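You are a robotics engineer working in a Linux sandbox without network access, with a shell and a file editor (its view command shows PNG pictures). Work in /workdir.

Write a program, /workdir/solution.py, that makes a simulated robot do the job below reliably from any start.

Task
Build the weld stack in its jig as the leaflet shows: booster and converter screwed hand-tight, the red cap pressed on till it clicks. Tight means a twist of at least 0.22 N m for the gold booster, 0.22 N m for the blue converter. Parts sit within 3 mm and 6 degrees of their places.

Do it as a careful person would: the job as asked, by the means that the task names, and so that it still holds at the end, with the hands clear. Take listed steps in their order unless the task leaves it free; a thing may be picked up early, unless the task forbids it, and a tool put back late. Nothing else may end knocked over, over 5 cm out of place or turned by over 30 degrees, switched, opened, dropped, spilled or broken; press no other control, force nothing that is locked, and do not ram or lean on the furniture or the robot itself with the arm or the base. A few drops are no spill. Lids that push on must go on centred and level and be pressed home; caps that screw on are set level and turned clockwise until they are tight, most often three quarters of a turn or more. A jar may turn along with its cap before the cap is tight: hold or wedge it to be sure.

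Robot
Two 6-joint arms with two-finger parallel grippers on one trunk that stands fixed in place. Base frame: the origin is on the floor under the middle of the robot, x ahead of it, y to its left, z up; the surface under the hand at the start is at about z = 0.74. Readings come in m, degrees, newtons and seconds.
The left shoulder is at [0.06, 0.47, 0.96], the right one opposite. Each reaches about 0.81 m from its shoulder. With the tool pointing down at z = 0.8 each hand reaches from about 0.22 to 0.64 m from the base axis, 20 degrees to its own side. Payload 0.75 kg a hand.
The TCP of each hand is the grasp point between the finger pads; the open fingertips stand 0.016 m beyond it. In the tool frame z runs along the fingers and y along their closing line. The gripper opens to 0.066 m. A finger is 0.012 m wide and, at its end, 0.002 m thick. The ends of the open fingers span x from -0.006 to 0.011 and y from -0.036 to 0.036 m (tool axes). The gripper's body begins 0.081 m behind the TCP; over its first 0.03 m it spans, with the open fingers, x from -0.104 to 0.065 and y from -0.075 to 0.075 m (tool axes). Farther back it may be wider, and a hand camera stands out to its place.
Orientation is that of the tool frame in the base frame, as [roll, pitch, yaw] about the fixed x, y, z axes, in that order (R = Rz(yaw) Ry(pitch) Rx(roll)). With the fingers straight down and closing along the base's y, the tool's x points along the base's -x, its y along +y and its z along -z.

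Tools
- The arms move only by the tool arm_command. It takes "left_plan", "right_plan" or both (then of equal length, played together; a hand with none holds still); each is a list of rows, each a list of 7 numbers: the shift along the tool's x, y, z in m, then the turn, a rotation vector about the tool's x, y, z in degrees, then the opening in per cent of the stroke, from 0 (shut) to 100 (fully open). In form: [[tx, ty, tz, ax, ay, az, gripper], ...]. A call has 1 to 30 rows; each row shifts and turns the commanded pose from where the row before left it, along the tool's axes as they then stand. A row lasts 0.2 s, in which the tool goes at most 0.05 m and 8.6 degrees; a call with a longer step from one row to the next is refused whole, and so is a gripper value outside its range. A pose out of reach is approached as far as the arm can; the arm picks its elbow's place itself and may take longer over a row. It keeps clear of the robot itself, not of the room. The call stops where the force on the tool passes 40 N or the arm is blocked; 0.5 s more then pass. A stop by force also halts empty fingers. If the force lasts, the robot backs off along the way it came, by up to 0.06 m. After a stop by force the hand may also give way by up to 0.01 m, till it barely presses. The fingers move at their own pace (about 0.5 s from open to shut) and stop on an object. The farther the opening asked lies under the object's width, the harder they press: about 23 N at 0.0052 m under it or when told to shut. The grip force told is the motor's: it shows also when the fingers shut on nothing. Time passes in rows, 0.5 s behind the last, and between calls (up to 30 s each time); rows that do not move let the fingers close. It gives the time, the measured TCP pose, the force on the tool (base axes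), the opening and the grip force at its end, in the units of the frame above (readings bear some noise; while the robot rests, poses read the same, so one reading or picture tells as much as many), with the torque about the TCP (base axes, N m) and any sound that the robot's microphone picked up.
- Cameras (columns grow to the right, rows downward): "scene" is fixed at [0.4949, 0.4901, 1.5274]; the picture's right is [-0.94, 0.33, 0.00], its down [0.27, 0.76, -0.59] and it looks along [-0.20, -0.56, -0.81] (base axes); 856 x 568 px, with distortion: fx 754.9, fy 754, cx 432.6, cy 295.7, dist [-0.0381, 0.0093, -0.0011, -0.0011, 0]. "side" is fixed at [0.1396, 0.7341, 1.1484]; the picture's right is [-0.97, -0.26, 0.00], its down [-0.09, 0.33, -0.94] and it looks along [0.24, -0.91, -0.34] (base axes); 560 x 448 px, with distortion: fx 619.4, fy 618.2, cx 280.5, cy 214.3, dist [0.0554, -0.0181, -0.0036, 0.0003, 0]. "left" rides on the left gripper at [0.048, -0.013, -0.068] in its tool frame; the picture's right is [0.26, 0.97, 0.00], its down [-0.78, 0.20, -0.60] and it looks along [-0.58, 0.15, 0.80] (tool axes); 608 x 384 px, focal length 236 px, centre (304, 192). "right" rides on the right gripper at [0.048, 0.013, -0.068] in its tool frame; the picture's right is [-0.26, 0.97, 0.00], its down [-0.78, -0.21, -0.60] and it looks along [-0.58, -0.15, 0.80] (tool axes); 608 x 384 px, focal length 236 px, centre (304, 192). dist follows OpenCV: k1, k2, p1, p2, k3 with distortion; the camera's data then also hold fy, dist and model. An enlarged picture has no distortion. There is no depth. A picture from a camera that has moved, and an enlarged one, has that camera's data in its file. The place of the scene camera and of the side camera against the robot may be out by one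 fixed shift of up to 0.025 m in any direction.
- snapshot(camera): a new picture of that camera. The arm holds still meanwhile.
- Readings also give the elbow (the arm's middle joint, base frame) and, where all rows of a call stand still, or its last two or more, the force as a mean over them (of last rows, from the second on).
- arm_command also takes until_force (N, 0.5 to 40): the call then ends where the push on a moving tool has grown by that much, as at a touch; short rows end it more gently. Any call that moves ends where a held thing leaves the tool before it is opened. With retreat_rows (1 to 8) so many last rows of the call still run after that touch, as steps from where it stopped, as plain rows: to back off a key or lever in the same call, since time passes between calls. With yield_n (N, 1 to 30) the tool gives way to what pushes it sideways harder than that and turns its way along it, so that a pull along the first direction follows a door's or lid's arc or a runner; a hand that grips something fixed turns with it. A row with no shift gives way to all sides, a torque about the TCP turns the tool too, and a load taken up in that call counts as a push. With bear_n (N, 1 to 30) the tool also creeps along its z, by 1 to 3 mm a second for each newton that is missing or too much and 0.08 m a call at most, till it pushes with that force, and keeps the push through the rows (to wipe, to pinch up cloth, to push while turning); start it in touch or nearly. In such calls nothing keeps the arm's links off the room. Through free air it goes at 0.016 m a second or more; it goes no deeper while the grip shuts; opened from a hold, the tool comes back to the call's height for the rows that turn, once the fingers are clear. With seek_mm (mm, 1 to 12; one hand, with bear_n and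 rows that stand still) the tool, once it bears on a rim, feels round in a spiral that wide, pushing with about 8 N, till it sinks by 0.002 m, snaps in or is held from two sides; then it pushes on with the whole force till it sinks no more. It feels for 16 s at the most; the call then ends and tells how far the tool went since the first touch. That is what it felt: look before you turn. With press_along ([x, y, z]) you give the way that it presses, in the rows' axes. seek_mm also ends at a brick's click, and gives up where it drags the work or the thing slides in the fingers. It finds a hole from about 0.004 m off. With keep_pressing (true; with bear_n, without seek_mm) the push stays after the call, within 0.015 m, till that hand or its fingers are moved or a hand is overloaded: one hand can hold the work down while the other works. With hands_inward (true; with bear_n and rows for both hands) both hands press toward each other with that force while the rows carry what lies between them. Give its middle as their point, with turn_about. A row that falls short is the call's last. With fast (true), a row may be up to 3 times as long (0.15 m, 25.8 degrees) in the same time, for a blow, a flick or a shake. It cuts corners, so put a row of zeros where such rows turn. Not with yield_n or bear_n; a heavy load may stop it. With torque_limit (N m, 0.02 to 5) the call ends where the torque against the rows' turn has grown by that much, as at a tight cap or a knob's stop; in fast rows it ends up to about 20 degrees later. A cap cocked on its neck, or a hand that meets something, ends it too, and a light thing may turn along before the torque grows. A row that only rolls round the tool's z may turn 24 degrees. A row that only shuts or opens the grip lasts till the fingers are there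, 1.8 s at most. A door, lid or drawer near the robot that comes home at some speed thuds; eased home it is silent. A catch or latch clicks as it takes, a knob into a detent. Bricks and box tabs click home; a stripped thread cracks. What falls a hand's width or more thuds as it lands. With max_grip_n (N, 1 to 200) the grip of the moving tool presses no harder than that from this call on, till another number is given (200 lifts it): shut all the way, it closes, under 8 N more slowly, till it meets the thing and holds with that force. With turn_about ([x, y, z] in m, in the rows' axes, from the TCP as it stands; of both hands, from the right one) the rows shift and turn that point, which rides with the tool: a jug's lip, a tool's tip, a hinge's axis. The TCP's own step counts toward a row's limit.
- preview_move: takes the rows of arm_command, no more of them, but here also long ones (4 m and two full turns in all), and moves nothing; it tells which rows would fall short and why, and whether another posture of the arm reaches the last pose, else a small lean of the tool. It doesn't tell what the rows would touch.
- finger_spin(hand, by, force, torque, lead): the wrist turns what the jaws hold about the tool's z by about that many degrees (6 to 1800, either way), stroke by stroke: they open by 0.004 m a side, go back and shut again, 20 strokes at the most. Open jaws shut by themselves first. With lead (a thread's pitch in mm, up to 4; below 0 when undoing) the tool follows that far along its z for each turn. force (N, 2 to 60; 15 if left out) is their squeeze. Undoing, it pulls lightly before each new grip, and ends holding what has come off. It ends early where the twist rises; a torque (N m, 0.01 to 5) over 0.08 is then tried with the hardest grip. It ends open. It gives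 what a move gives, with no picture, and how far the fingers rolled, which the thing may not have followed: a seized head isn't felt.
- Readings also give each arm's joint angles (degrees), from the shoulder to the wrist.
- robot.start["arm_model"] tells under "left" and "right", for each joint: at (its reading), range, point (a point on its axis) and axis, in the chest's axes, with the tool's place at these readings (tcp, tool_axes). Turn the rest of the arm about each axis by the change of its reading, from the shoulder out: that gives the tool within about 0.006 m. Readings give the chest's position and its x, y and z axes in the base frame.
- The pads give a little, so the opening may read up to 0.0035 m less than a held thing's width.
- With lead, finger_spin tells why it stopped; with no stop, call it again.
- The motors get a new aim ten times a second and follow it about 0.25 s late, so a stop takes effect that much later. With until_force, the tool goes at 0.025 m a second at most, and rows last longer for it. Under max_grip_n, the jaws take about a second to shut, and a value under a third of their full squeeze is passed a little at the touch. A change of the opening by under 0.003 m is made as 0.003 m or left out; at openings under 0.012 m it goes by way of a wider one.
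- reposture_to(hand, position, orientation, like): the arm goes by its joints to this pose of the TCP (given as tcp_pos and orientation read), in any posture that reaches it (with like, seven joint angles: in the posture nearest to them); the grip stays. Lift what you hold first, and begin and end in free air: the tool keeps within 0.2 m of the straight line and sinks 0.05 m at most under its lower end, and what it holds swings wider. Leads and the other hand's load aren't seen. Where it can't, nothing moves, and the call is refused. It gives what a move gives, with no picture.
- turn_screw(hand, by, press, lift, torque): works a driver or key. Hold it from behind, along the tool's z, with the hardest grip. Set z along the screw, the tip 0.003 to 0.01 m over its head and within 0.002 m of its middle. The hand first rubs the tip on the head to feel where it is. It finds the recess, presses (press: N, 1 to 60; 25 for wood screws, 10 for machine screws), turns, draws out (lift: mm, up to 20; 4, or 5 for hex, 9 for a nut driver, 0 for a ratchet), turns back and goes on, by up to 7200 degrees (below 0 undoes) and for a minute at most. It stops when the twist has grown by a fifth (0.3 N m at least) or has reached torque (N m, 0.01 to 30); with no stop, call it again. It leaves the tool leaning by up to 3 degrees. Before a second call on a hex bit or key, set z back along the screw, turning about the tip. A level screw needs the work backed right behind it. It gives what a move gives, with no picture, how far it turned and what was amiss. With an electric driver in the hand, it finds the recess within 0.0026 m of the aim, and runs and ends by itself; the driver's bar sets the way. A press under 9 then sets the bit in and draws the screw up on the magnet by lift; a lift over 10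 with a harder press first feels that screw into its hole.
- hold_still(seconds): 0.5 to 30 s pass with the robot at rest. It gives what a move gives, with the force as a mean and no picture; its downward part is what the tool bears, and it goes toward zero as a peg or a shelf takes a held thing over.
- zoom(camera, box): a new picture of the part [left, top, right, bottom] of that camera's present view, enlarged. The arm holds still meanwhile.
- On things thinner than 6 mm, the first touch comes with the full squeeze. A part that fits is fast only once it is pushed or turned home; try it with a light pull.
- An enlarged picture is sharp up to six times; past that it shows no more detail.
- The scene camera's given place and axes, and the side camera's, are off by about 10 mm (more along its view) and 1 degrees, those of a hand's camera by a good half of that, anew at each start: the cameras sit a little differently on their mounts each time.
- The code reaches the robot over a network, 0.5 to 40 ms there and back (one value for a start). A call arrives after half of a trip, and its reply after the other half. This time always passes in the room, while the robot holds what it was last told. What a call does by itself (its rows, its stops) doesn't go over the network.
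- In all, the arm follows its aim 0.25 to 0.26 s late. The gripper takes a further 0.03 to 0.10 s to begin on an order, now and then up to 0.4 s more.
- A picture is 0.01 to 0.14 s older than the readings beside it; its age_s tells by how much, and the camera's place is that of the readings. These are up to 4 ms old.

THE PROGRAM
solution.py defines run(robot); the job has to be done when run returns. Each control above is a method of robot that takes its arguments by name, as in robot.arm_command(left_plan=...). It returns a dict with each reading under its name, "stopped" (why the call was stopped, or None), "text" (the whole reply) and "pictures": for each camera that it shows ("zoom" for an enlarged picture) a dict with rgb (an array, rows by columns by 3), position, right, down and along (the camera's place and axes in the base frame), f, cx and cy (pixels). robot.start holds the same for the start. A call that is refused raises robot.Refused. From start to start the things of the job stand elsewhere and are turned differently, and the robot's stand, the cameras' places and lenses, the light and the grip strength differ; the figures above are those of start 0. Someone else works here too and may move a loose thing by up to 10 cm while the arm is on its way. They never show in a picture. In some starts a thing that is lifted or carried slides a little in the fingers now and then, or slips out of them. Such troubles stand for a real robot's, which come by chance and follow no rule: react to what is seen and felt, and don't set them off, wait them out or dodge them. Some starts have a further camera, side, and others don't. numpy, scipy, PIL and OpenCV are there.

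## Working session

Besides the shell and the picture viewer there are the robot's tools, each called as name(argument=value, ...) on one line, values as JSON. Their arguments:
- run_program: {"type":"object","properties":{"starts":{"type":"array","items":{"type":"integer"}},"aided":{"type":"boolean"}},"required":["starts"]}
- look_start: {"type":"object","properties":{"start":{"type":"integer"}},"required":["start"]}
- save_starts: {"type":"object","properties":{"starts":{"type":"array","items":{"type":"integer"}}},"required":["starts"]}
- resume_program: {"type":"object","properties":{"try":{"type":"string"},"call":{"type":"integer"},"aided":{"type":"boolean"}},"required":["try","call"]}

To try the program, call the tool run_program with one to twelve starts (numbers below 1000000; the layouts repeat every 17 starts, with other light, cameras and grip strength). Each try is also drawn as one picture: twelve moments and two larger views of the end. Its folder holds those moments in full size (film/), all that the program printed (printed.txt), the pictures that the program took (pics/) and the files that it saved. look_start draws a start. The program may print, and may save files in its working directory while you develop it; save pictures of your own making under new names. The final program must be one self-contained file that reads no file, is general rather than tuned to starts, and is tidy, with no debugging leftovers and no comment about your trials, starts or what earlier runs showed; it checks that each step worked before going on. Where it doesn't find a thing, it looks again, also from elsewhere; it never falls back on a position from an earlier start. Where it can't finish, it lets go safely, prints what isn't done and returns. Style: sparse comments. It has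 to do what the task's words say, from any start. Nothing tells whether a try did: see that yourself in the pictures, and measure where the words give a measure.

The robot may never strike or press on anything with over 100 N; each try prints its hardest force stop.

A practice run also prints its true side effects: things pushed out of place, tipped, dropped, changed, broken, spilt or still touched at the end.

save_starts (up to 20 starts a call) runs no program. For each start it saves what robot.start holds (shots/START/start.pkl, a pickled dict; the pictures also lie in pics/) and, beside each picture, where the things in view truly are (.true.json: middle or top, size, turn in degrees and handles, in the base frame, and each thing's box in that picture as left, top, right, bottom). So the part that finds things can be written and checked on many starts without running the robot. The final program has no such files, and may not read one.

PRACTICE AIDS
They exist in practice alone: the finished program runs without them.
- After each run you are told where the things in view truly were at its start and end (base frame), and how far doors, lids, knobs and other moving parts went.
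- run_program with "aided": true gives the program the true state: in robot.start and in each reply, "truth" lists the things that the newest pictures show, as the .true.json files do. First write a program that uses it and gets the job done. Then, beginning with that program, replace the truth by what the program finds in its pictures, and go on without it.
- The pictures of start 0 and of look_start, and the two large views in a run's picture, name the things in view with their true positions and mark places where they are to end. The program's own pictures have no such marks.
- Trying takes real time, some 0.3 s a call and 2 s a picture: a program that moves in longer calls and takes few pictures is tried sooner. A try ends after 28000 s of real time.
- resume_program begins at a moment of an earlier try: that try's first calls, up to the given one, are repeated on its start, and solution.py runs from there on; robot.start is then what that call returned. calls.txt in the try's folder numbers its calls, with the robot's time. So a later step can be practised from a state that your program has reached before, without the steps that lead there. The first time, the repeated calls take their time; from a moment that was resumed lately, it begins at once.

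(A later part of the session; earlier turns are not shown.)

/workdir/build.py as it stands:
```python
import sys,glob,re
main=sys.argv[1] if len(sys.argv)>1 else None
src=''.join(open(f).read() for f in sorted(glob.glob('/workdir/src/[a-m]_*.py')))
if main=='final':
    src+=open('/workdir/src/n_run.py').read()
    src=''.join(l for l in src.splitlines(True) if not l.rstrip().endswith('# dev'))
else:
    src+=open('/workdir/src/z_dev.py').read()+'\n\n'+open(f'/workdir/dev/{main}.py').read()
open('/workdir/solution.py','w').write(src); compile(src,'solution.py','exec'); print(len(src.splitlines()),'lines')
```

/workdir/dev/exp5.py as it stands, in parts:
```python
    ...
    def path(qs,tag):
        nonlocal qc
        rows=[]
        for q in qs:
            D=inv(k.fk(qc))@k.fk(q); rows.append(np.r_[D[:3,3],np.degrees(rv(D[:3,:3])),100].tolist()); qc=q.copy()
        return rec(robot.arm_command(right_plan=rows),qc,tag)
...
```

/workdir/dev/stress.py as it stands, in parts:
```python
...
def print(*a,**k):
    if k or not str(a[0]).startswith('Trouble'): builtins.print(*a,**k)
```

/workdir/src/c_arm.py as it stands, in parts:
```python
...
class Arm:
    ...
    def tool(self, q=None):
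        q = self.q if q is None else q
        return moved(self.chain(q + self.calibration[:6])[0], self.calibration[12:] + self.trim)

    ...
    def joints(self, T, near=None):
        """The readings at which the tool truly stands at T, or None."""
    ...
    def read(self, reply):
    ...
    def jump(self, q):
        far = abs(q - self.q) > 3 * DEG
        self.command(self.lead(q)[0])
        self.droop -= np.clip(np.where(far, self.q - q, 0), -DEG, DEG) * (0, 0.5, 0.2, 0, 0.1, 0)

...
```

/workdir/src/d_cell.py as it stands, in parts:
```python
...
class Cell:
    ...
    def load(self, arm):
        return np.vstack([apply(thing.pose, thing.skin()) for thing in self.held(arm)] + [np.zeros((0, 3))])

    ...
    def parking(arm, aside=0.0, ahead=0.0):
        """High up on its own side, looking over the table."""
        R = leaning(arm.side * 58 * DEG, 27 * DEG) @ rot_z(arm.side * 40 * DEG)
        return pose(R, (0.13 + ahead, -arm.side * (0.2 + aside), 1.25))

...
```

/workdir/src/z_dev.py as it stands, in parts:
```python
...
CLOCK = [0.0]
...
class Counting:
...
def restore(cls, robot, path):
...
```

resume_program(try="053_start96", call=226)

```text
start 96: the program ran to its end; ended at 315 s after 1 calls; force stops 0; side effects: stack horn on the floor; picture: runs/054_start96/film.png
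truly, at the start (base frame, m): silver horn middle [0.466, 0.306, 0.778], turned -34.0 degrees; copper washer middle [0.626, 0.204, 0.756], turned -98.0 degrees; black mounting ring middle [0.304, 0.096, 0.747], turned 81.0 degrees; copper washer middle [0.617, 0.146, 0.756], turned -98.0 degrees; gold booster middle [0.495, -0.149, 0.761], turned 66.0 degrees; blue converter middle [0.315, -0.129, 0.761], turned -177.0 degrees; red dust cap middle [0.427, -0.11, 0.748], turned -177.0 degrees; washer holder middle [0.621, 0.175, 0.749], turned -98.0 degrees
truly, at the end (base frame, m): silver horn middle [0.771, 0.438, 0.02], turned -63.0 degrees; copper washer middle [0.626, 0.204, 0.756], turned -98.0 degrees; black mounting ring middle [0.304, 0.096, 0.747], turned 81.0 degrees; copper washer middle [0.617, 0.146, 0.756], turned -98.0 degrees; gold booster middle [0.495, -0.149, 0.761], turned 66.0 degrees; blue converter middle [0.315, -0.129, 0.761], turned -177.0 degrees; red dust cap middle [0.427, -0.11, 0.748], turned -177.0 degrees; washer holder middle [0.621, 0.175, 0.749], turned -98.0 degrees
{'left_tcp_pos': [0.1303, 0.2094, 1.2493], 'left_joint angles': [84.4, -22.2, 0.0, 78.1, -13.1, 100.9, 58.1], 'right_tcp_pos': [0.2456, 0.1184, 0.8429], 'right_orientation': [159.4, 15.5, -118.7], 'right_force': [2.8, 4.1, -0.6], 'right_wrist_torque': [-0.21, 0.04, 0.1], 'right_opening': 0.0661, 'right_grasp_force': 0.0, 'right_joint angles': [66.4, 50.4, 0.0, 55.5, 22.6, 58.9, -7.0], 'right_elbow': [0.1682, -0.223, 1.1052]}
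time: 314.6
left_tcp_pos: [0.1303, 0.2094, 1.2493]
left_orientation: [-165.1, 21.7, 161.7]
left_force: [0.4, -0.1, 2.0]
left_wrist_torque: [0.03, 0.04, 0.0]
left_opening: 0.0657
left_grasp_force: 0.2
left_joint angles: [84.4, -22.2, 0.0, 78.1, -13.1, 100.9, 58.1]
left_elbow: [0.0537, 0.528, 1.26]
right_tcp_pos: [0.2456, 0.1184, 0.8429]
right_orientation: [159.4, 15.5, -118.7]
right_force: [2.8, 4.
```

```bash
cd /workdir && python3 build.py final; ls runs/054_start96; python3 - <<'E'
import json,glob
fs=sorted(glob.glob('/workdir/runs/053_start96/pics/*.json'))
import re
for f in fs:
    n=int(re.search(r'/(\d+)_',f)[1])
    if 52<=n<=62:
        j=json.load(open(f)); print(f[-18:], j.get('position'), j.get('along'))
E
```

```text
1810 lines
calls.txt
film
film.png
pics
printed.txt
solution.py
stop.png
pics/000_left.json [0.3111, 0.2062, 1.1031] [0.5701, 0.1589, -0.806]
ics/000_right.json [0.2326, -0.0649, 1.1326] [0.5756, -0.1581, -0.8024]
ics/000_scene.json [0.1836, -0.5435, 1.4739] [0.2355, 0.6968, -0.6774]
pics/000_side.json [0.0938, 0.7936, 1.1048] [0.3744, -0.8844, -0.2786]
pics/009_zoom.json [0.0667, -0.2248, 1.2964] [0.7676, 0.3084, -0.5619]
pics/011_zoom.json [0.0688, 0.2246, 1.295] [0.7689, -0.3025, -0.5632]
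ics/013_right.json [0.0666, -0.2252, 1.2963] [0.7675, 0.3082, -0.562]
pics/017_zoom.json [0.2487, -0.1951, 1.0358] [0.6601, 0.6148, -0.4317]
pics/020_zoom.json [0.3725, -0.1677, 0.9703] [0.5555, 0.7209, -0.4144]
pics/024_zoom.json [0.3324, -0.0134, 0.9528] [0.8307, -0.1345, -0.5403]
pics/027_zoom.json [0.3994, -0.0377, 0.9672] [0.6163, -0.1195, -0.7784]
pics/031_zoom.json [0.4739, -0.1324, 0.9455] [0.0393, 0.8697, -0.4921]
pics/036_zoom.json [0.3234, -0.2356, 0.8789] [0.7173, 0.6967, 0.0081]
pics/040_zoom.json [0.4194, -0.0899, 0.9569] [0.2106, 0.7226, -0.6584]
pics/044_zoom.json [0.4151, -0.2385, 0.9488] [0.1648, 0.9646, -0.2058]
pics/049_zoom.json [0.2748, -0.0691, 0.9149] [0.9429, -0.1219, -0.31]
pics/053_zoom.json [0.0569, -0.2266, 1.2986] [0.7203, 0.3218, -0.6145]
pics/056_zoom.json [0.3934, 0.1188, 0.9623] [0.5292, -0.748, -0.4007]
pics/060_zoom.json [0.3462, -0.0092, 0.9421] [0.8797, 0.078, -0.4691]
pics/063_zoom.json [0.4062, 0.015, 0.9478] [0.6832, 0.0887, -0.7248]
pics/067_zoom.json [0.4746, 0.0951, 0.9326] [-0.0427, -0.8317, -0.5536]
pics/072_zoom.json [0.331, 0.197, 0.8728] [0.6003, -0.7997, -0.005]
pics/076_zoom.json [0.4228, 0.0554, 0.9466] [0.1597, -0.6953, -0.7008]
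pics/080_zoom.json [0.4185, 0.1985, 0.9388] [0.0334, -0.9635, -0.2656]
pics/085_zoom.json [0.287, 0.0435, 0.9082] [0.9748, 0.0039, -0.2231]
pics/089_zoom.json [0.069, 0.2342, 1.2922] [0.7753, -0.312, -0.5491]
ics/091_right.json [0.0558, -0.2303, 1.3024] [0.7226, 0.3309, -0.607]
pics/093_left.json [0.0693, 0.2345, 1.2928] [0.7753, -0.3138, -0.5481]
ics/094_scene.json [0.1836, -0.5435, 1.4739] [0.2355, 0.6968, -0.6774]
pics/097_zoom.json [0.5166, 0.1436, 0.9219] [0.8639, 0.153, -0.48]
ics/1001_zoom.json [0.495, 0.318, 0.9408] [0.7822, 0.3983, -0.4789]
ics/1004_zoom.json [0.5057, 0.4271, 0.94] [0.7057, -0.4945, -0.5075]
cs/1009_right.json [0.162, -0.197, 1.3007] [0.7304, 0.3264, -0.5999]
ics/1011_left.json [0.1669, 0.2036, 1.293] [0.768, -0.3181, -0.556]
cs/1012_scene.json [0.1836, -0.5435, 1.4739] [0.2355, 0.6968, -0.6774]
ics/1015_zoom.json [0.3939, 0.3131, 0.9397] [0.8085, 0.3449, -0.4768]
ics/1018_zoom.json [0.4104, 0.4212, 0.9395] [0.6648, -0.5521, -0.5033]
pics/101_zoom.json [0.5617, 0.2461, 0.9213] [0.5282, -0.6813, -0.5069]
ics/1022_zoom.json [0.3492, 0.1318, 0.9178] [0.6843, 0.7235, -0.0912]
ics/1025_zoom.json [0.387, 0.1078, 0.9121] [0.5466, 0.8335, -0.081]
ics/1029_zoom.json [0.3441, 0.3074, 0.9406] [0.8316, 0.2913, -0.4728]
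ics/1032_zoom.json [0.367, 0.4141, 0.9398] [0.6269, -0.5888, -0.5101]
ics/1036_zoom.json [0.3284, 0.1438, 0.899] [0.6592, 0.7466, -0.0894]
ics/1039_zoom.json [0.3639, 0.1226, 0.8934] [0.5171, 0.8522, -0.0807]
ics/1043_zoom.json [0.5154, 0.3057, 0.9403] [0.7846, 0.3914, -0.4809]
ics/1046_zoom.json [0.5278, 0.4166, 0.9394] [0.6998, -0.5045, -0.5057]
pics/104_zoom.json [0.5176, 0.1844, 0.9274] [0.8521, 0.2035, -0.4821]
ics/1050_zoom.json [0.4083, 0.3004, 0.9403] [0.8142, 0.3283, -0.4788]
ics/1053_zoom.json [0.4281, 0.4082, 0.9394] [0.6561, -0.5588, -0.5073]
ics/1057_zoom.json [0.3597, 0.1206, 0.9179] [0.7037, 0.7049, -0.0888]
ics/1060_zoom.json [0.3971, 0.0952, 0.9138] [0.5669, 0.8198, -0.0801]
ics/1065_zoom.json [0.3214, 0.2824, 0.9407] [0.8519, 0.2151, -0.4774]
ics/1068_zoom.json [0.3549, 0.3868, 0.9395] [0.5761, -0.6467, -0.4999]
ics/1072_zoom.json [0.3294, 0.1349, 0.8794] [0.6588, 0.7467, -0.0923]
ics/1076_zoom.json [0.3589, 0.1182, 0.8792] [0.5216, 0.8501, -0.0723]
ics/1080_zoom.json [0.553, 0.3131, 0.9408] [0.7745, 0.4111, -0.4808]
ics/1083_zoom.json [0.5623, 0.4234, 0.9407] [0.7154, -0.4821, -0.5058]
ics/1087_zoom.json [0.39, 0.2661, 0.9407] [0.8451, 0.2427, -0.4764]
pics/108_zoom.json [0.5548, 0.2881, 0.9264] [0.5713, -0.6452, -0.5073]
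ics/1090_zoom.json [0.4213, 0.3722, 0.9401] [0.5947, -0.6258, -0.5046]
ics/1094_zoom.json [0.328, 0.1402, 0.8976] [0.8498, 0.5166, -0.1048]
ics/1097_zoom.json [0.3961, 0.0825, 0.8934] [0.5831, 0.808, -0.0845]
ics/1101_zoom.json [0.4479, 0.3001, 0.9403] [0.8079, 0.3475, -0.476]
ics/1104_zoom.json [0.4646, 0.4097, 0.9395] [0.6672, -0.5456, -0.5071]
ics/1108_zoom.json [0.3634, 0.0953, 0.9434] [0.7295, 0.6778, -0.0914]
ics/1111_zoom.json [0.4058, 0.0656, 0.9385] [0.6011, 0.7954, -0.0778]
cs/1117_right.json [0.1427, -0.364, 1.3011] [0.734, 0.3505, -0.5818]
ics/1119_left.json [0.1441, 0.3729, 1.2923] [0.7588, -0.3191, -0.5677]
cs/1120_scene.json [0.1836, -0.5435, 1.4739] [0.2355, 0.6968, -0.6774]
ics/1123_zoom.json [0.2941, 0.0433, 0.9408] [0.8462, -0.2235, -0.4837]
ics/1126_zoom.json [0.3767, 0.1165, 0.9396] [0.1905, -0.842, -0.5048]
pics/112_zoom.json [0.5076, 0.1372, 0.9271] [0.8651, 0.1365, -0.4828]
ics/1130_zoom.json [0.2827, -0.0428, 0.9549] [0.8305, 0.1764, -0.5283]
ics/1133_zoom.json [0.3761, -0.1244, 0.9548] [0.2508, 0.8469, -0.4688]
ics/1137_zoom.json [0.3041, 0.0643, 0.9419] [0.8563, -0.1912, -0.4797]
ics/1140_zoom.json [0.3823, 0.1429, 0.9395] [0.2294, -0.8295, -0.5093]
ics/1144_zoom.json [0.2939, -0.0163, 0.955] [0.8271, 0.1878, -0.5298]
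ics/1147_zoom.json [0.3897, -0.0978, 0.9528] [0.2361, 0.8491, -0.4725]
ics/1151_zoom.json [0.2837, 0.0782, 0.9411] [0.8522, -0.2034, -0.4822]
ics/1154_zoom.json [0.363, 0.1555, 0.94] [0.215, -0.8345, -0.5073]
ics/1158_zoom.json [0.2755, -0.009, 0.9553] [0.8207, 0.223, -0.526]
pics/115_zoom.json [0.5538, 0.2378, 0.9261] [0.5167, -0.691, -0.5055]
ics/1161_zoom.json [0.3735, -0.0863, 0.9531] [0.2017, 0.8601, -0.4684]
ics/1165_zoom.json [0.2917, 0.101, 0.9416] [0.862, -0.1655, -0.479]
ics/1168_zoom.json [0.3666, 0.1812, 0.9393] [0.2512, -0.8249, -0.5063]
ics/1173_zoom.json [0.2848, 0.0155, 0.9541] [0.8139, 0.2345, -0.5316]
ics/1176_zoom.json [0.384, -0.0595, 0.9525] [0.1904, 0.8619, -0.4699]
ics/1180_zoom.json [0.3143, 0.2701, 0.9407] [0.8629, 0.1716, -0.4754]
ics/1183_zoom.json [0.3536, 0.3721, 0.9404] [0.5432, -0.6729, -0.5022]
ics/1187_zoom.json [0.29, 0.1451, 0.8788] [0.8163, 0.5675, -0.1077]
ics/1191_zoom.json [0.3934, 0.0879, 0.8833] [0.3169, 0.9474, -0.0456]
ics/1195_zoom.json [0.3342, 0.3014, 0.9407] [0.8366, 0.2751, -0.4737]
ics/1198_zoom.json [0.3604, 0.4079, 0.9398] [0.6112, -0.6068, -0.5082]
pics/119_zoom.json [0.2038, 0.138, 0.9167] [0.8382, -0.2672, -0.4755]
ics/1202_zoom.json [0.3217, 0.1328, 0.9001] [0.6619, 0.7442, -0.0905]
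ics/1205_zoom.json [0.3565, 0.1134, 0.8986] [0.518, 0.8522, -0.0737]
ics/1209_zoom.json [0.414, 0.2574, 0.9411] [0.8435, 0.2471, -0.4771]
ics/1212_zoom.json [0.4446, 0.3633, 0.94] [0.6001, -0.622, -0.503]
ics/1216_zoom.json [0.3834, 0.0993, 0.8989] [0.7359, 0.6711, -0.09]
ics/1219_zoom.json [0.4144, 0.0771, 0.8968] [0.6056, 0.7922, -0.0761]
ics/1223_zoom.json [0.4503, 0.2907, 0.9419] [0.8136, 0.3304, -0.4784]
ics/1227_zoom.json [0.4695, 0.3991, 0.9395] [0.6603, -0.5559, -0.505]
ics/1231_zoom.json [0.3165, 0.1368, 0.9418] [0.8648, 0.4908, -0.1068]
ics/1234_zoom.json [0.4703, 0.0266, 0.9413] [0.4076, 0.9117, -0.0514]
cs/1239_right.json [0.0024, -0.2787, 1.2972] [0.7349, 0.2957, -0.6103]
pics/123_zoom.json [0.288, 0.2079, 0.9184] [0.1373, -0.8563, -0.4979]
ics/1241_left.json [0.0114, 0.2838, 1.2929] [0.7787, -0.3157, -0.5422]
cs/1242_scene.json [0.1836, -0.5435, 1.4739] [0.2355, 0.6968, -0.6774]
ics/1245_zoom.json [0.4327, 0.2654, 0.9414] [0.8343, 0.2728, -0.4791]
ics/1248_zoom.json [0.46, 0.3724, 0.9399] [0.6209, -0.5996, -0.505]
ics/1252_zoom.json [0.336, 0.1297, 0.9167] [0.8693, 0.4828, -0.1052]
ics/1255_zoom.json [0.4652, 0.035, 0.9124] [0.4065, 0.9113, -0.0663]
ics/1259_zoom.json [0.1993, 0.3435, 0.9395] [0.8539, 0.2333, -0.4651]
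ics/1262_zoom.json [0.2299, 0.4474, 0.9406] [0.5868, -0.6408, -0.495]
ics/1266_zoom.json [0.1742, 0.1781, 0.897] [0.7101, 0.6964, -0.1041]
ics/1270_zoom.json [0.3064, 0.1301, 0.9039] [0.1535, 0.9872, -0.0435]
cs/1279_right.json [0.0625, -0.2265, 1.2986] [0.7297, 0.3078, -0.6106]
pics/127_zoom.json [0.3622, 0.2714, 0.9394] [0.8474, 0.2337, -0.4768]
ics/1281_left.json [0.0698, 0.2345, 1.2934] [0.7735, -0.3136, -0.5507]
cs/1282_scene.json [0.1836, -0.5435, 1.4739] [0.2355, 0.6968, -0.6774]
ics/1285_zoom.json [0.4489, 0.3144, 0.9416] [0.7931, 0.374, -0.4808]
ics/1288_zoom.json [0.463, 0.4243, 0.9393] [0.691, -0.5204, -0.5017]
ics/1292_zoom.json [0.3648, 0.1117, 0.9446] [0.7186, 0.6899, -0.0874]
ics/1295_zoom.json [0.4084, 0.0818, 0.9378] [0.5894, 0.804, -0.0788]
ics/1299_zoom.json [0.2953, 0.3125, 0.9402] [0.8404, 0.2616, -0.4747]
ics/1302_zoom.json [0.3224, 0.4176, 0.9399] [0.6023, -0.6188, -0.5043]
ics/1306_zoom.json [0.251, 0.1681, 0.8979] [0.782, 0.6134, -0.1107]
ics/1309_zoom.json [0.3758, 0.1058, 0.8971] [0.259, 0.9646, -0.0511]
pics/130_zoom.json [0.3952, 0.3759, 0.9405] [0.5881, -0.6335, -0.5027]
cs/1318_right.json [0.0625, -0.228, 1.2986] [0.7288, 0.3121, -0.6094]
ics/1320_left.json [0.0691, 0.2352, 1.2936] [0.7757, -0.3162, -0.5462]
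cs/1321_scene.json [0.1836, -0.5435, 1.4739] [0.2355, 0.6968, -0.6774]
ics/1324_zoom.json [0.4092, 0.3149, 0.9409] [0.8042, 0.3548, -0.4768]
ics/1327_zoom.json [0.4251, 0.4229, 0.9401] [0.6701, -0.5402, -0.5093]
ics/1331_zoom.json [0.2852, 0.1498, 0.941] [0.8372, 0.5367, -0.1048]
ics/1334_zoom.json [0.4431, 0.0491, 0.9393] [0.3514, 0.9347, -0.0526]
ics/1338_zoom.json [0.4496, 0.3201, 0.9412] [0.7909, 0.3852, -0.4756]
ics/1341_zoom.json [0.4607, 0.4286, 0.9404] [0.6945, -0.5106, -0.507]
ics/1345_zoom.json [0.3655, 0.1174, 0.9428] [0.7166, 0.6908, -0.0958]
ics/1348_zoom.json [0.4094, 0.0871, 0.9389] [0.5857, 0.8065, -0.0809]
pics/134_zoom.json [0.3064, -0.1345, 0.9323] [0.8522, 0.0142, -0.5229]
ics/1352_zoom.json [0.5062, 0.3093, 0.9415] [0.7874, 0.3888, -0.4783]
ics/1355_zoom.json [0.5183, 0.4194, 0.9396] [0.6997, -0.5015, -0.5089]
ics/1359_zoom.json [0.2897, 0.3124, 0.9405] [0.8394, 0.2608, -0.4768]
ics/1362_zoom.json [0.3175, 0.418, 0.9403] [0.6065, -0.6182, -0.5]
ics/1366_zoom.json [0.2462, 0.1675, 0.8952] [0.7771, 0.6209, -0.1033]
ics/1369_zoom.json [0.3703, 0.1048, 0.895] [0.2547, 0.9652, -0.0592]
ics/1373_zoom.json [0.1005, 0.2897, 0.9407] [0.8337, -0.2905, -0.4697]
ics/1376_zoom.json [0.1838, 0.3584, 0.9394] [0.1225, -0.8553, -0.5036]
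pics/137_zoom.json [0.3845, -0.2306, 0.9303] [0.4044, 0.781, -0.4759]
ics/1381_zoom.json [0.0981, 0.1323, 0.9349] [0.7194, 0.5608, -0.4099]
ics/1384_zoom.json [0.2405, 0.0923, 0.9344] [-0.1522, 0.9269, -0.343]
ics/1388_zoom.json [0.5454, 0.3121, 0.9458] [0.7834, 0.4054, -0.4711]
ics/1391_zoom.json [0.5528, 0.423, 0.9398] [0.7124, -0.4828, -0.5094]
ics/1395_zoom.json [0.2632, 0.2877, 0.9405] [0.8675, 0.151, -0.4739]
ics/1398_zoom.json [0.3042, 0.3888, 0.9396] [0.5208, -0.6909, -0.5014]
ics/1402_zoom.json [0.1923, 0.1625, 0.8971] [0.8898, 0.4415, -0.1154]
ics/1406_zoom.json [0.3544, 0.1003, 0.8799] [0.2603, 0.9642, -0.0503]
ics/1410_zoom.json [0.5035, 0.3116, 0.9414] [0.786, 0.3962, -0.4746]
ics/1413_zoom.json [0.5149, 0.422, 0.9397] [0.6995, -0.5018, -0.5088]
cs/1416_right.json [0.0621, -0.2277, 1.2978] [0.73, 0.3073, -0.6104]
ics/1418_left.json [0.0697, 0.2342, 1.2921] [0.7757, -0.3099, -0.5497]
cs/1419_scene.json [0.1836, -0.5435, 1.4739] [0.2355, 0.6968, -0.6774]
pics/141_zoom.json [0.3711, -0.1633, 0.953] [0.8382, -0.1108, -0.534]
ics/1422_zoom.json [0.4664, 0.3108, 0.9412] [0.7936, 0.3765, -0.478]
ics/1425_zoom.json [0.4803, 0.4209, 0.9393] [0.6904, -0.5166, -0.5065]
ics/1429_zoom.json [0.379, 0.1125, 0.9431] [0.7274, 0.6808, -0.0858]
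ics/1432_zoom.json [0.421, 0.0816, 0.9355] [0.6006, 0.7946, -0.0891]
ics/1436_zoom.json [0.5599, 0.2948, 0.9417] [0.788, 0.3876, -0.4784]
ics/1439_zoom.json [0.5723, 0.4057, 0.9399] [0.6952, -0.5055, -0.5109]
ics/1443_zoom.json [0.2656, 0.2878, 0.9406] [0.8668, 0.1525, -0.4749]
ics/1446_zoom.json [0.3063, 0.3883, 0.9399] [0.5204, -0.6866, -0.5077]
pics/144_zoom.json [0.4338, -0.2703, 0.9542] [0.5131, 0.7189, -0.469]
ics/1450_zoom.json [0.195, 0.1641, 0.8952] [0.8909, 0.4399, -0.1131]
ics/1454_zoom.json [0.3569, 0.101, 0.8838] [0.2606, 0.9644, -0.0435]
ics/1458_zoom.json [0.4447, 0.3007, 0.9406] [0.8086, 0.3453, -0.4763]
ics/1461_zoom.json [0.4615, 0.4093, 0.9399] [0.6655, -0.5445, -0.5106]
ics/1465_zoom.json [0.3611, 0.0953, 0.9444] [0.7279, 0.6803, -0.0852]
ics/1468_zoom.json [0.4038, 0.0653, 0.9389] [0.5994, 0.7965, -0.0786]
ics/1472_zoom.json [0.4188, 0.3138, 0.9414] [0.7997, 0.3591, -0.4813]
ics/1475_zoom.json [0.4337, 0.4228, 0.9392] [0.6777, -0.5328, -0.5068]
ics/1479_zoom.json [0.3415, 0.1033, 0.9417] [0.7066, 0.7017, -0.0915]
ics/1482_zoom.json [0.3853, 0.0752, 0.9397] [0.5739, 0.815, -0.0801]
ics/1486_zoom.json [0.501, 0.3148, 0.9407] [0.7826, 0.3945, -0.4816]
pics/148_zoom.json [0.2027, -0.1703, 0.9508] [0.8363, 0.1288, -0.5331]
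ics/1490_zoom.json [0.5119, 0.4245, 0.9397] [0.7039, -0.4969, -0.5076]
ics/1494_zoom.json [0.5091, 0.3094, 0.9411] [0.787, 0.3882, -0.4795]
ics/1497_zoom.json [0.5211, 0.4189, 0.9399] [0.6993, -0.5012, -0.5097]
ics/1501_zoom.json [0.2895, 0.3128, 0.9402] [0.843, 0.2569, -0.4725]
ics/1504_zoom.json [0.3169, 0.4185, 0.9397] [0.5999, -0.621, -0.5046]
ics/1508_zoom.json [0.2454, 0.1669, 0.8979] [0.7797, 0.6163, -0.1108]
ics/1511_zoom.json [0.3707, 0.1045, 0.8922] [0.2578, 0.9641, -0.0629]
cs/1516_right.json [0.1616, -0.1976, 1.3011] [0.7325, 0.3228, -0.5994]
ics/1518_left.json [0.1675, 0.2035, 1.2925] [0.7663, -0.3165, -0.559]
cs/1519_scene.json [0.1836, -0.5435, 1.4739] [0.2355, 0.6968, -0.6774]
pics/151_zoom.json [0.2927, -0.2537, 0.9538] [0.2907, 0.8343, -0.4685]
ics/1522_zoom.json [0.4365, 0.3101, 0.9413] [0.8009, 0.3606, -0.4781]
ics/1525_zoom.json [0.4513, 0.4193, 0.9402] [0.6767, -0.5323, -0.5088]
ics/1529_zoom.json [0.3554, 0.1031, 0.9424] [0.72, 0.6877, -0.0934]
ics/1532_zoom.json [0.3991, 0.0746, 0.941] [0.5859, 0.8067, -0.0776]
ics/1536_zoom.json [0.3498, 0.3093, 0.9404] [0.8263, 0.3048, -0.4736]
ics/1539_zoom.json [0.3734, 0.4166, 0.9396] [0.6406, -0.582, -0.5009]
ics/1543_zoom.json [0.2702, 0.1565, 0.9162] [0.8141, 0.5706, -0.1083]
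ics/1546_zoom.json [0.4099, 0.0763, 0.9156] [0.3136, 0.9479, -0.0559]
ics/1550_zoom.json [0.3357, 0.3171, 0.9404] [0.8224, 0.3145, -0.4741]
ics/1553_zoom.json [0.3571, 0.4244, 0.9399] [0.6428, -0.5785, -0.502]
ics/1557_zoom.json [0.2591, 0.1621, 0.916] [0.801, 0.5894, -0.1046]
ics/1560_zoom.json [0.3997, 0.0847, 0.9158] [0.2934, 0.9541, -0.0602]
ics/1564_zoom.json [0.4573, 0.3025, 0.941] [0.8048, 0.3535, -0.4768]
ics/1567_zoom.json [0.4726, 0.4108, 0.9397] [0.6705, -0.5365, -0.5123]
ics/156_right.json [0.062, -0.2291, 1.3001] [0.7313, 0.3116, -0.6067]
ics/1571_zoom.json [0.3704, 0.0999, 0.9417] [0.7346, 0.6721, -0.0932]
ics/1574_zoom.json [0.4137, 0.0693, 0.9383] [0.6038, 0.7931, -0.0796]
ics/1578_zoom.json [0.5033, 0.3072, 0.9414] [0.7916, 0.3841, -0.4754]
< truncated lines 223-239 >
...92] [0.093, -0.8617, -0.4988]
pics/222_zoom.json [0.1314, 0.1154, 0.9562] [0.5426, 0.6548, -0.5261]
pics/225_zoom.json [0.2064, 0.0934, 0.9538] [0.046, 0.8731, -0.4853]
pics/230_zoom.json [0.431, 0.3199, 0.9413] [0.7943, 0.3749, -0.4779]
pics/233_zoom.json [0.4435, 0.43, 0.9395] [0.6864, -0.5189, -0.5094]
pics/238_zoom.json [0.3525, 0.1129, 0.9431] [0.707, 0.7013, -0.0906]
pics/241_zoom.json [0.3953, 0.0855, 0.9398] [0.5763, 0.8134, -0.079]
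pics/245_zoom.json [0.2697, 0.289, 0.9403] [0.8654, 0.164, -0.4735]
pics/249_zoom.json [0.3082, 0.3905, 0.9406] [0.5278, -0.6832, -0.5047]
pics/253_zoom.json [0.2527, 0.1554, 0.8781] [0.7843, 0.6116, -0.1038]
pics/258_zoom.json [0.3593, 0.1042, 0.884] [0.2561, 0.9657, -0.0418]
ics/271_right.json [0.0621, -0.2277, 1.2991] [0.7301, 0.3069, -0.6107]
pics/273_left.json [0.0681, 0.2351, 1.2934] [0.7781, -0.3156, -0.5431]
ics/274_scene.json [0.1836, -0.5435, 1.4739] [0.2355, 0.6968, -0.6774]
pics/277_zoom.json [0.2669, 0.328, 0.9408] [0.8339, 0.2792, -0.4761]
pics/280_zoom.json [0.2912, 0.4341, 0.9402] [0.6195, -0.6062, -0.4986]
pics/285_zoom.json [0.2688, 0.1503, 0.9] [0.5964, 0.7976, -0.0906]
pics/288_zoom.json [0.3046, 0.1335, 0.8973] [0.4483, 0.8906, -0.0761]
pics/292_zoom.json [0.2851, 0.3327, 0.9407] [0.8236, 0.31, -0.4751]
pics/295_zoom.json [0.3055, 0.4397, 0.9399] [0.639, -0.5804, -0.5048]
pics/300_zoom.json [0.2837, 0.161, 0.9004] [0.6009, 0.7943, -0.089]
pics/303_zoom.json [0.3188, 0.1435, 0.8942] [0.4501, 0.8896, -0.0781]
ics/316_right.json [0.0625, -0.2274, 1.2986] [0.731, 0.3066, -0.6096]
pics/318_left.json [0.0688, 0.2356, 1.294] [0.7757, -0.3154, -0.5466]
ics/319_scene.json [0.1836, -0.5435, 1.4739] [0.2355, 0.6968, -0.6774]
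pics/322_zoom.json [0.2693, 0.2869, 0.9398] [0.8681, 0.156, -0.4712]
pics/325_zoom.json [0.3101, 0.3885, 0.9404] [0.5306, -0.6855, -0.4987]
pics/329_zoom.json [0.2528, 0.1527, 0.8786] [0.7826, 0.6141, -0.1019]
pics/334_zoom.json [0.3588, 0.1011, 0.8838] [0.2609, 0.9643, -0.046]
pics/338_zoom.json [0.4529, 0.3178, 0.9415] [0.7927, 0.3809, -0.476]
pics/341_zoom.json [0.4646, 0.4261, 0.9395] [0.693, -0.5155, -0.504]
pics/346_zoom.json [0.3678, 0.1161, 0.9443] [0.718, 0.6916, -0.0791]
pics/349_zoom.json [0.4103, 0.0836, 0.9372] [0.586, 0.8053, -0.0904]
pics/353_zoom.json [0.5209, 0.2578, 0.9446] [0.824, 0.3129, -0.4723]
pics/356_zoom.json [0.5402, 0.3681, 0.9394] [0.6525, -0.5623, -0.508]
pics/361_zoom.json [0.4143, 0.0689, 0.943] [0.7891, 0.6071, -0.0929]
pics/364_zoom.json [0.4548, 0.0348, 0.9386] [0.6683, 0.7395, -0.0808]
pics/368_zoom.json [0.5042, 0.3152, 0.9419] [0.785, 0.3972, -0.4754]
pics/371_zoom.json [0.5152, 0.4247, 0.9394] [0.7043, -0.4982, -0.5057]
pics/376_zoom.json [0.4304, 0.3128, 0.9409] [0.8033, 0.3615, -0.4733]
pics/379_zoom.json [0.4449, 0.422, 0.9403] [0.6794, -0.5306, -0.5067]
pics/383_zoom.json [0.3513, 0.1048, 0.9426] [0.7113, 0.697, -0.0904]
pics/386_zoom.json [0.3951, 0.0772, 0.9422] [0.5804, 0.8108, -0.0752]
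pics/391_zoom.json [0.6284, 0.3117, 0.9417] [0.8398, 0.23, -0.4917]
pics/394_zoom.json [0.6357, 0.3801, 0.9404] [0.8017, -0.3184, -0.5059]
pics/398_zoom.json [0.484, 0.3116, 0.9386] [0.7886, 0.3825, -0.4814]
pics/401_zoom.json [0.4968, 0.42, 0.9402] [0.6891, -0.5132, -0.5116]
pics/406_zoom.json [0.1117, 0.2786, 0.9407] [0.8397, -0.2757, -0.468]
pics/409_zoom.json [0.1936, 0.3489, 0.9401] [0.1336, -0.853, -0.5044]
pics/413_zoom.json [0.1083, 0.1269, 0.9318] [0.7294, 0.5483, -0.4089]
pics/416_zoom.json [0.2497, 0.0822, 0.9361] [-0.1349, 0.9305, -0.3404]
ics/419_right.json [0.0623, -0.2277, 1.2984] [0.7303, 0.3053, -0.611]
pics/421_left.json [0.0693, 0.2336, 1.2924] [0.7744, -0.3161, -0.5479]
ics/422_scene.json [0.1836, -0.5435, 1.4739] [0.2355, 0.6968, -0.6774]
pics/425_zoom.json [0.4466, 0.3144, 0.9419] [0.7936, 0.375, -0.4791]
pics/428_zoom.json [0.4591, 0.4237, 0.9394] [0.6901, -0.5182, -0.5052]
pics/432_zoom.json [0.3624, 0.1117, 0.9446] [0.7162, 0.6923, -0.0882]
pics/435_zoom.json [0.4061, 0.0808, 0.9395] [0.5874, 0.8053, -0.081]
pics/439_zoom.json [0.4799, 0.3176, 0.941] [0.7837, 0.3929, -0.4811]
pics/443_zoom.json [0.4911, 0.4277, 0.939] [0.7019, -0.4976, -0.5096]
pics/447_zoom.json [0.2669, 0.2872, 0.9412] [0.8658, 0.154, -0.4761]
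pics/450_zoom.json [0.3069, 0.3878, 0.9394] [0.5226, -0.687, -0.5049]
pics/454_zoom.json [0.1947, 0.1637, 0.8958] [0.8905, 0.44, -0.1154]
pics/458_zoom.json [0.3567, 0.1007, 0.8817] [0.2588, 0.9647, -0.0491]
pics/463_zoom.json [0.4217, 0.3215, 0.9388] [0.7946, 0.3717, -0.4801]
pics/466_zoom.json [0.435, 0.4295, 0.9394] [0.6859, -0.5211, -0.5079]
pics/470_zoom.json [0.3442, 0.1124, 0.9434] [0.7052, 0.7036, -0.0874]
pics/473_zoom.json [0.3896, 0.0835, 0.9388] [0.5669, 0.8201, -0.0781]
pics/477_zoom.json [0.1016, 0.2874, 0.9398] [0.8359, -0.2886, -0.467]
pics/481_zoom.json [0.1858, 0.3546, 0.9402] [0.116, -0.8572, -0.5018]
pics/485_zoom.json [0.0979, 0.1291, 0.9339] [0.72, 0.5567, -0.4144]
pics/488_zoom.json [0.2408, 0.0896, 0.9358] [-0.15, 0.9279, -0.3413]
pics/492_zoom.json [0.6341, 0.2902, 0.9457] [0.7834, 0.4025, -0.4737]
pics/495_zoom.json [0.6437, 0.4008, 0.938] [0.7101, -0.4785, -0.5164]
pics/500_zoom.json [0.3897, 0.3166, 0.9394] [0.807, 0.3458, -0.4787]
pics/503_zoom.json [0.4073, 0.4237, 0.94] [0.6676, -0.5466, -0.5055]
pics/507_zoom.json [0.2703, 0.1462, 0.9399] [0.8315, 0.545, -0.1071]
pics/510_zoom.json [0.4306, 0.048, 0.9406] [0.3414, 0.9386, -0.0508]
pics/514_zoom.json [0.2955, 0.3125, 0.9405] [0.8403, 0.2658, -0.4724]
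pics/517_zoom.json [0.3229, 0.4176, 0.9397] [0.6082, -0.615, -0.5018]
pics/522_zoom.json [0.2507, 0.1688, 0.8974] [0.7813, 0.6151, -0.106]
pics/525_zoom.json [0.3744, 0.1041, 0.8911] [0.2567, 0.9642, -0.0664]
ics/530_right.json [0.1619, -0.1975, 1.3012] [0.7318, 0.3245, -0.5993]
pics/532_left.json [0.1672, 0.204, 1.2931] [0.7689, -0.3167, -0.5555]
ics/533_scene.json [0.1836, -0.5435, 1.4739] [0.2355, 0.6968, -0.6774]
pics/536_zoom.json [0.433, 0.3098, 0.9414] [0.8014, 0.3619, -0.4762]
pics/539_zoom.json [0.4481, 0.4197, 0.9395] [0.6777, -0.5316, -0.508]
pics/543_zoom.json [0.3535, 0.1028, 0.9419] [0.7177, 0.6903, -0.0913]
pics/546_zoom.json [0.3963, 0.074, 0.9375] [0.5839, 0.8079, -0.0808]
pics/550_zoom.json [0.3534, 0.3093, 0.941] [0.8233, 0.3077, -0.4769]
pics/553_zoom.json [0.3758, 0.4164, 0.9399] [0.6427, -0.578, -0.503]
pics/558_zoom.json [0.2722, 0.1567, 0.9159] [0.8142, 0.5704, -0.1078]
pics/561_zoom.json [0.412, 0.0766, 0.9157] [0.3142, 0.9479, -0.0521]
pics/565_zoom.json [0.3302, 0.2818, 0.9413] [0.8508, 0.2183, -0.4781]
pics/568_zoom.json [0.3629, 0.3858, 0.9396] [0.5789, -0.6431, -0.5012]
pics/572_zoom.json [0.3362, 0.1361, 0.8797] [0.6687, 0.7378, -0.0928]
pics/576_zoom.json [0.3656, 0.1201, 0.8835] [0.5204, 0.8513, -0.0671]
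ics/589_right.json [0.0623, -0.2283, 1.2998] [0.7299, 0.3106, -0.609]
pics/591_left.json [0.0689, 0.2351, 1.2938] [0.7773, -0.3113, -0.5468]
ics/592_scene.json [0.1836, -0.5435, 1.4739] [0.2355, 0.6968, -0.6774]
pics/595_zoom.json [0.1021, 0.2784, 0.94] [0.8268, -0.311, -0.4687]
pics/598_zoom.json [0.1879, 0.3436, 0.9404] [0.098, -0.8607, -0.4996]
pics/602_zoom.json [0.132, 0.1192, 0.9554] [0.5429, 0.6541, -0.5268]
pics/605_zoom.json [0.2067, 0.0961, 0.9544] [0.0416, 0.8744, -0.4833]
pics/609_zoom.json [0.4311, 0.3202, 0.9415] [0.793, 0.3767, -0.4789]
pics/612_zoom.json [0.444, 0.4297, 0.9397] [0.6911, -0.5185, -0.5035]
pics/616_zoom.json [0.3529, 0.1141, 0.9441] [0.7089, 0.6999, -0.0873]
pics/620_zoom.json [0.3954, 0.0848, 0.9381] [0.5729, 0.8159, -0.0783]
pics/624_zoom.json [0.2628, 0.2899, 0.9405] [0.8666, 0.155, -0.4744]
pics/627_zoom.json [0.3035, 0.3915, 0.9401] [0.5263, -0.6854, -0.5033]
pics/631_zoom.json [0.1922, 0.1655, 0.898] [0.8884, 0.4436, -0.1181]
pics/635_zoom.json [0.3546, 0.1043, 0.8842] [0.2516, 0.9667, -0.0455]
pics/639_zoom.json [0.289, 0.3125, 0.9404] [0.8432, 0.2555, -0.473]
pics/642_zoom.json [0.3175, 0.4183, 0.9403] [0.6077, -0.6175, -0.4993]
pics/647_zoom.json [0.246, 0.1677, 0.8994] [0.7791, 0.6179, -0.1056]
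pics/650_zoom.json [0.3698, 0.104, 0.8934] [0.2525, 0.9655, -0.0635]
pics/654_zoom.json [0.4757, 0.3111, 0.9413] [0.7934, 0.3781, -0.4771]
pics/657_zoom.json [0.4886, 0.4203, 0.9404] [0.6935, -0.5127, -0.5061]
pics/661_zoom.json [0.4659, 0.2998, 0.9418] [0.8052, 0.3546, -0.4752]
pics/664_zoom.json [0.4806, 0.408, 0.9385] [0.6736, -0.5333, -0.5118]
pics/668_zoom.json [0.3772, 0.0985, 0.9437] [0.7385, 0.6681, -0.0913]
pics/671_zoom.json [0.42, 0.0678, 0.9389] [0.6091, 0.7891, -0.0802]
pics/676_zoom.json [0.3969, 0.3152, 0.9417] [0.8078, 0.3488, -0.4752]
pics/679_zoom.json [0.4136, 0.4239, 0.9394] [0.672, -0.5416, -0.505]
pics/683_zoom.json [0.2749, 0.1475, 0.9401] [0.8335, 0.5417, -0.1093]
pics/686_zoom.json [0.4347, 0.048, 0.9415] [0.3476, 0.9363, -0.0505]
pics/690_zoom.json [0.1134, 0.2642, 0.9404] [0.8283, -0.2983, -0.4743]
pics/693_zoom.json [0.1968, 0.3316, 0.9401] [0.1132, -0.8559, -0.5046]
pics/697_zoom.json [0.1232, 0.1265, 0.9554] [0.6774, 0.5084, -0.5316]
pics/700_zoom.json [0.2422, 0.0875, 0.954] [-0.1334, 0.8731, -0.469]
ics/704_right.json [0.0622, -0.2269, 1.2974] [0.731, 0.3076, -0.6091]
pics/706_left.json [0.0689, 0.237, 1.2946] [0.7749, -0.3209, -0.5446]
ics/707_scene.json [0.1836, -0.5435, 1.4739] [0.2355, 0.6968, -0.6774]
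pics/710_zoom.json [0.2667, 0.2872, 0.9408] [0.8674, 0.1525, -0.4738]
pics/713_zoom.json [0.3059, 0.3878, 0.9399] [0.5234, -0.6873, -0.5037]
pics/717_zoom.json [0.1956, 0.1635, 0.896] [0.8909, 0.4397, -0.1137]
pics/721_zoom.json [0.356, 0.1006, 0.8815] [0.2599, 0.9641, -0.0528]
pics/725_zoom.json [0.4462, 0.3171, 0.9406] [0.7948, 0.3764, -0.476]
pics/728_zoom.json [0.4584, 0.4272, 0.9399] [0.6869, -0.5183, -0.5094]
pics/732_zoom.json [0.3624, 0.1135, 0.9432] [0.7169, 0.6911, -0.0921]
pics/735_zoom.json [0.4066, 0.0836, 0.9377] [0.5821, 0.8094, -0.0785]
pics/740_zoom.json [0.479, 0.3083, 0.942] [0.7944, 0.3769, -0.4763]
pics/743_zoom.json [0.4921, 0.4183, 0.9401] [0.6944, -0.5128, -0.5048]
pics/747_zoom.json [0.1127, 0.2641, 0.9397] [0.8303, -0.3001, -0.4697]
pics/750_zoom.json [0.1985, 0.3315, 0.9398] [0.1125, -0.8587, -0.5]
pics/754_zoom.json [0.123, 0.126, 0.9548] [0.676, 0.5096, -0.5323]
pics/757_zoom.json [0.2422, 0.0867, 0.9522] [-0.1278, 0.8709, -0.4746]
pics/761_zoom.json [0.4154, 0.3148, 0.9403] [0.8039, 0.3583, -0.4749]
pics/764_zoom.json [0.4307, 0.4225, 0.9396] [0.6732, -0.5384, -0.5069]
pics/769_zoom.json [0.3392, 0.1024, 0.9432] [0.7039, 0.7048, -0.0882]
pics/772_zoom.json [0.447, 0.0494, 0.9424] [0.356, 0.9331, -0.0512]
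pics/776_zoom.json [0.2893, 0.3121, 0.9399] [0.8419, 0.2597, -0.473]
pics/779_zoom.json [0.3186, 0.4185, 0.9401] [0.6076, -0.6199, -0.4966]
pics/783_zoom.json [0.2458, 0.1674, 0.898] [0.7793, 0.6188, -0.0994]
pics/786_zoom.json [0.3711, 0.1048, 0.8978] [0.2517, 0.966, -0.0578]
ics/795_right.json [0.0627, -0.2263, 1.2986] [0.7288, 0.3058, -0.6126]
pics/797_left.json [0.0696, 0.2354, 1.294] [0.7764, -0.3146, -0.5461]
ics/798_scene.json [0.1836, -0.5435, 1.4739] [0.2355, 0.6968, -0.6774]
pics/801_zoom.json [0.458, 0.3111, 0.9424] [0.7979, 0.3725, -0.474]
pics/804_zoom.json [0.4708, 0.4211, 0.9403] [0.6877, -0.5176, -0.509]
pics/808_zoom.json [0.3716, 0.1107, 0.9433] [0.7249, 0.683, -0.0898]
pics/811_zoom.json [0.4154, 0.0799, 0.9379] [0.5926, 0.8014, -0.0806]
pics/815_zoom.json [0.2986, 0.3117, 0.9407] [0.8412, 0.2634, -0.4722]
pics/818_zoom.json [0.325, 0.4168, 0.94] [0.6064, -0.6142, -0.5051]
pics/822_zoom.json [0.2527, 0.1686, 0.8967] [0.785, 0.6103, -0.106]
pics/825_zoom.json [0.3287, 0.1181, 0.8936] [0.4809, 0.8728, -0.0826]
pics/829_zoom.json [0.2692, 0.2873, 0.9407] [0.8668, 0.1544, -0.4743]
pics/832_zoom.json [0.3089, 0.3883, 0.9398] [0.5242, -0.6845, -0.5068]
pics/837_zoom.json [0.2529, 0.1526, 0.8798] [0.786, 0.6097, -0.1022]
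pics/841_zoom.json [0.3593, 0.1008, 0.8839] [0.2606, 0.9643, -0.0469]
pics/845_zoom.json [0.3956, 0.3031, 0.9413] [0.8192, 0.3187, -0.4767]
pics/848_zoom.json [0.4152, 0.412, 0.9392] [0.6492, -0.5639, -0.5106]
pics/852_zoom.json [0.3496, 0.1211, 0.919] [0.6942, 0.7137, -0.0931]
pics/855_zoom.json [0.3883, 0.0974, 0.9171] [0.5601, 0.8249, -0.0775]
pics/859_zoom.json [0.1053, 0.24, 0.9398] [0.7997, -0.3717, -0.4716]
pics/862_zoom.json [0.1961, 0.2993, 0.9403] [0.0343, -0.8644, -0.5017]
pics/866_zoom.json [0.1115, 0.0917, 0.9555] [0.6791, 0.5055, -0.5323]
pics/869_zoom.json [0.2308, 0.0544, 0.9538] [-0.1223, 0.8735, -0.4712]
pics/874_zoom.json [0.1099, 0.3024, 0.9405] [0.8578, -0.2155, -0.4666]
pics/877_zoom.json [0.1873, 0.3767, 0.9401] [0.1912, -0.8466, -0.4967]
pics/881_zoom.json [0.1326, 0.1342, 0.9345] [0.5906, 0.7002, -0.4012]
pics/884_zoom.json [0.2207, 0.1088, 0.935] [0.056, 0.9318, -0.3587]
pics/888_zoom.json [0.5103, 0.3117, 0.9421] [0.7824, 0.396, -0.4808]
pics/891_zoom.json [0.5207, 0.422, 0.9399] [0.7051, -0.4993, -0.5035]
pics/895_zoom.json [0.4979, 0.3142, 0.942] [0.7828, 0.3965, -0.4796]
pics/898_zoom.json [0.5088, 0.4251, 0.9396] [0.7035, -0.4989, -0.5061]
ics/901_right.json [0.0621, -0.2296, 1.2985] [0.7301, 0.3099, -0.609]
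pics/903_left.json [0.0695, 0.2346, 1.2921] [0.7757, -0.3124, -0.5484]
ics/904_scene.json [0.1836, -0.5435, 1.4739] [0.2355, 0.6968, -0.6774]
pics/907_zoom.json [0.4734, 0.3135, 0.9416] [0.7889, 0.3838, -0.4798]
pics/910_zoom.json [0.4852, 0.423, 0.9401] [0.6956, -0.5081, -0.5079]
pics/914_zoom.json [0.4431, 0.3191, 0.941] [0.7892, 0.3846, -0.4788]
pics/917_zoom.json [0.4562, 0.4297, 0.9395] [0.6962, -0.5131, -0.5021]
pics/921_zoom.json [0.3607, 0.1159, 0.9434] [0.713, 0.6948, -0.0946]
pics/924_zoom.json [0.4044, 0.0866, 0.9386] [0.5811, 0.8099, -0.0799]
pics/928_zoom.json [0.0993, 0.3057, 0.9404] [0.8486, -0.2478, -0.4675]
pics/931_zoom.json [0.1796, 0.3787, 0.9397] [0.161, -0.8522, -0.4978]
pics/935_zoom.json [0.1228, 0.1337, 0.9356] [0.5786, 0.7119, -0.398]
pics/938_zoom.json [0.2111, 0.1086, 0.9361] [0.039, 0.9323, -0.3597]
pics/942_zoom.json [0.4057, 0.3007, 0.9411] [0.8178, 0.324, -0.4757]
pics/946_zoom.json [0.4247, 0.409, 0.9397] [0.6559, -0.5631, -0.5028]
pics/950_zoom.json [0.3561, 0.1205, 0.9183] [0.706, 0.7022, -0.0928]
pics/953_zoom.json [0.3947, 0.0954, 0.9148] [0.5697, 0.8182, -0.0775]
pics/957_zoom.json [0.4306, 0.3129, 0.9418] [0.8017, 0.3605, -0.4766]
pics/960_zoom.json [0.4449, 0.422, 0.9395] [0.6774, -0.5341, -0.5059]
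pics/964_zoom.json [0.3507, 0.1055, 0.9434] [0.7152, 0.6932, -0.0896]
pics/967_zoom.json [0.3951, 0.0765, 0.9415] [0.5785, 0.812, -0.0776]
pics/971_zoom.json [0.2958, 0.312, 0.9405] [0.8405, 0.2629, -0.4737]
pics/974_zoom.json [0.3219, 0.4177, 0.9397] [0.6083, -0.6147, -0.5021]
pics/978_zoom.json [0.2507, 0.1687, 0.8988] [0.7807, 0.6163, -0.1032]
pics/981_zoom.json [0.3748, 0.1047, 0.894] [0.2523, 0.9659, -0.0575]
pics/986_zoom.json [0.2666, 0.2875, 0.9409] [0.867, 0.1522, -0.4744]
pics/989_zoom.json [0.3067, 0.3883, 0.94] [0.5218, -0.6878, -0.5047]
pics/993_zoom.json [0.1951, 0.164, 0.8983] [0.8916, 0.4374, -0.117]
pics/997_zoom.json [0.3571, 0.1006, 0.8842] [0.2589, 0.9646, -0.0501]
```

View /workdir/runs/054_start96/stop.png

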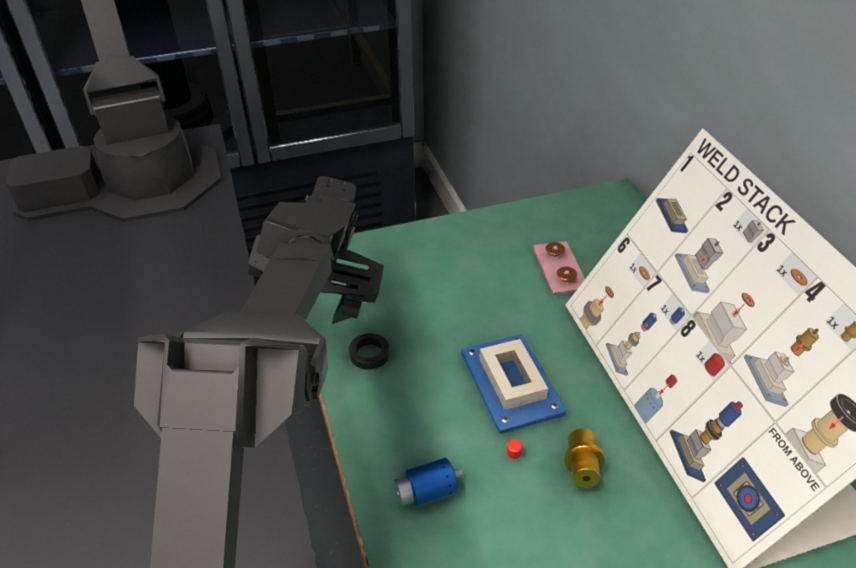

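```bash
cd /workdir && cat > dev/t6.py <<'E'
def run(robot):
    job=restore(Stack,Counting(robot),'/workdir/runs/053_start96/ck_75.pkl')
    arm=job.arms[0]; arm.read(robot.start); arm.aim=None; q0=arm.q.copy(); park=arm.joints(job.parking(arm))
    print('start',(q0/DEG).round(1),arm.tool()[:3,3], 'park',(park/DEG).round(1))
    def go(label,q):
        t=CLOCK[0]
        try: arm.jump(q)
        except Trouble as e: print(str(e)[:90])
        print(label,'%.1fs'%(CLOCK[0]-t),((arm.q-q)/DEG).round(1),arm.tool()[:3,3],arm.force)
    arm.read(job.robot.hold_still(seconds=.5))
    go('shoulder16',q0-np.array([0,16,0,0,0,0])*DEG); go('back',q0)
    for f in (.1,.25,.5):
        go('part %.2f'%f,q0+(park-q0)*f); go('back',q0)
    go('shoulder16',q0-np.array([0,16,0,0,0,0])*DEG); go('park',park)
    print(*[l for l in open('detail.txt') if 'refused' in l] if os.path.exists('detail.txt') else '')
E
python3 build.py t6
```

```text
1965 lines
```

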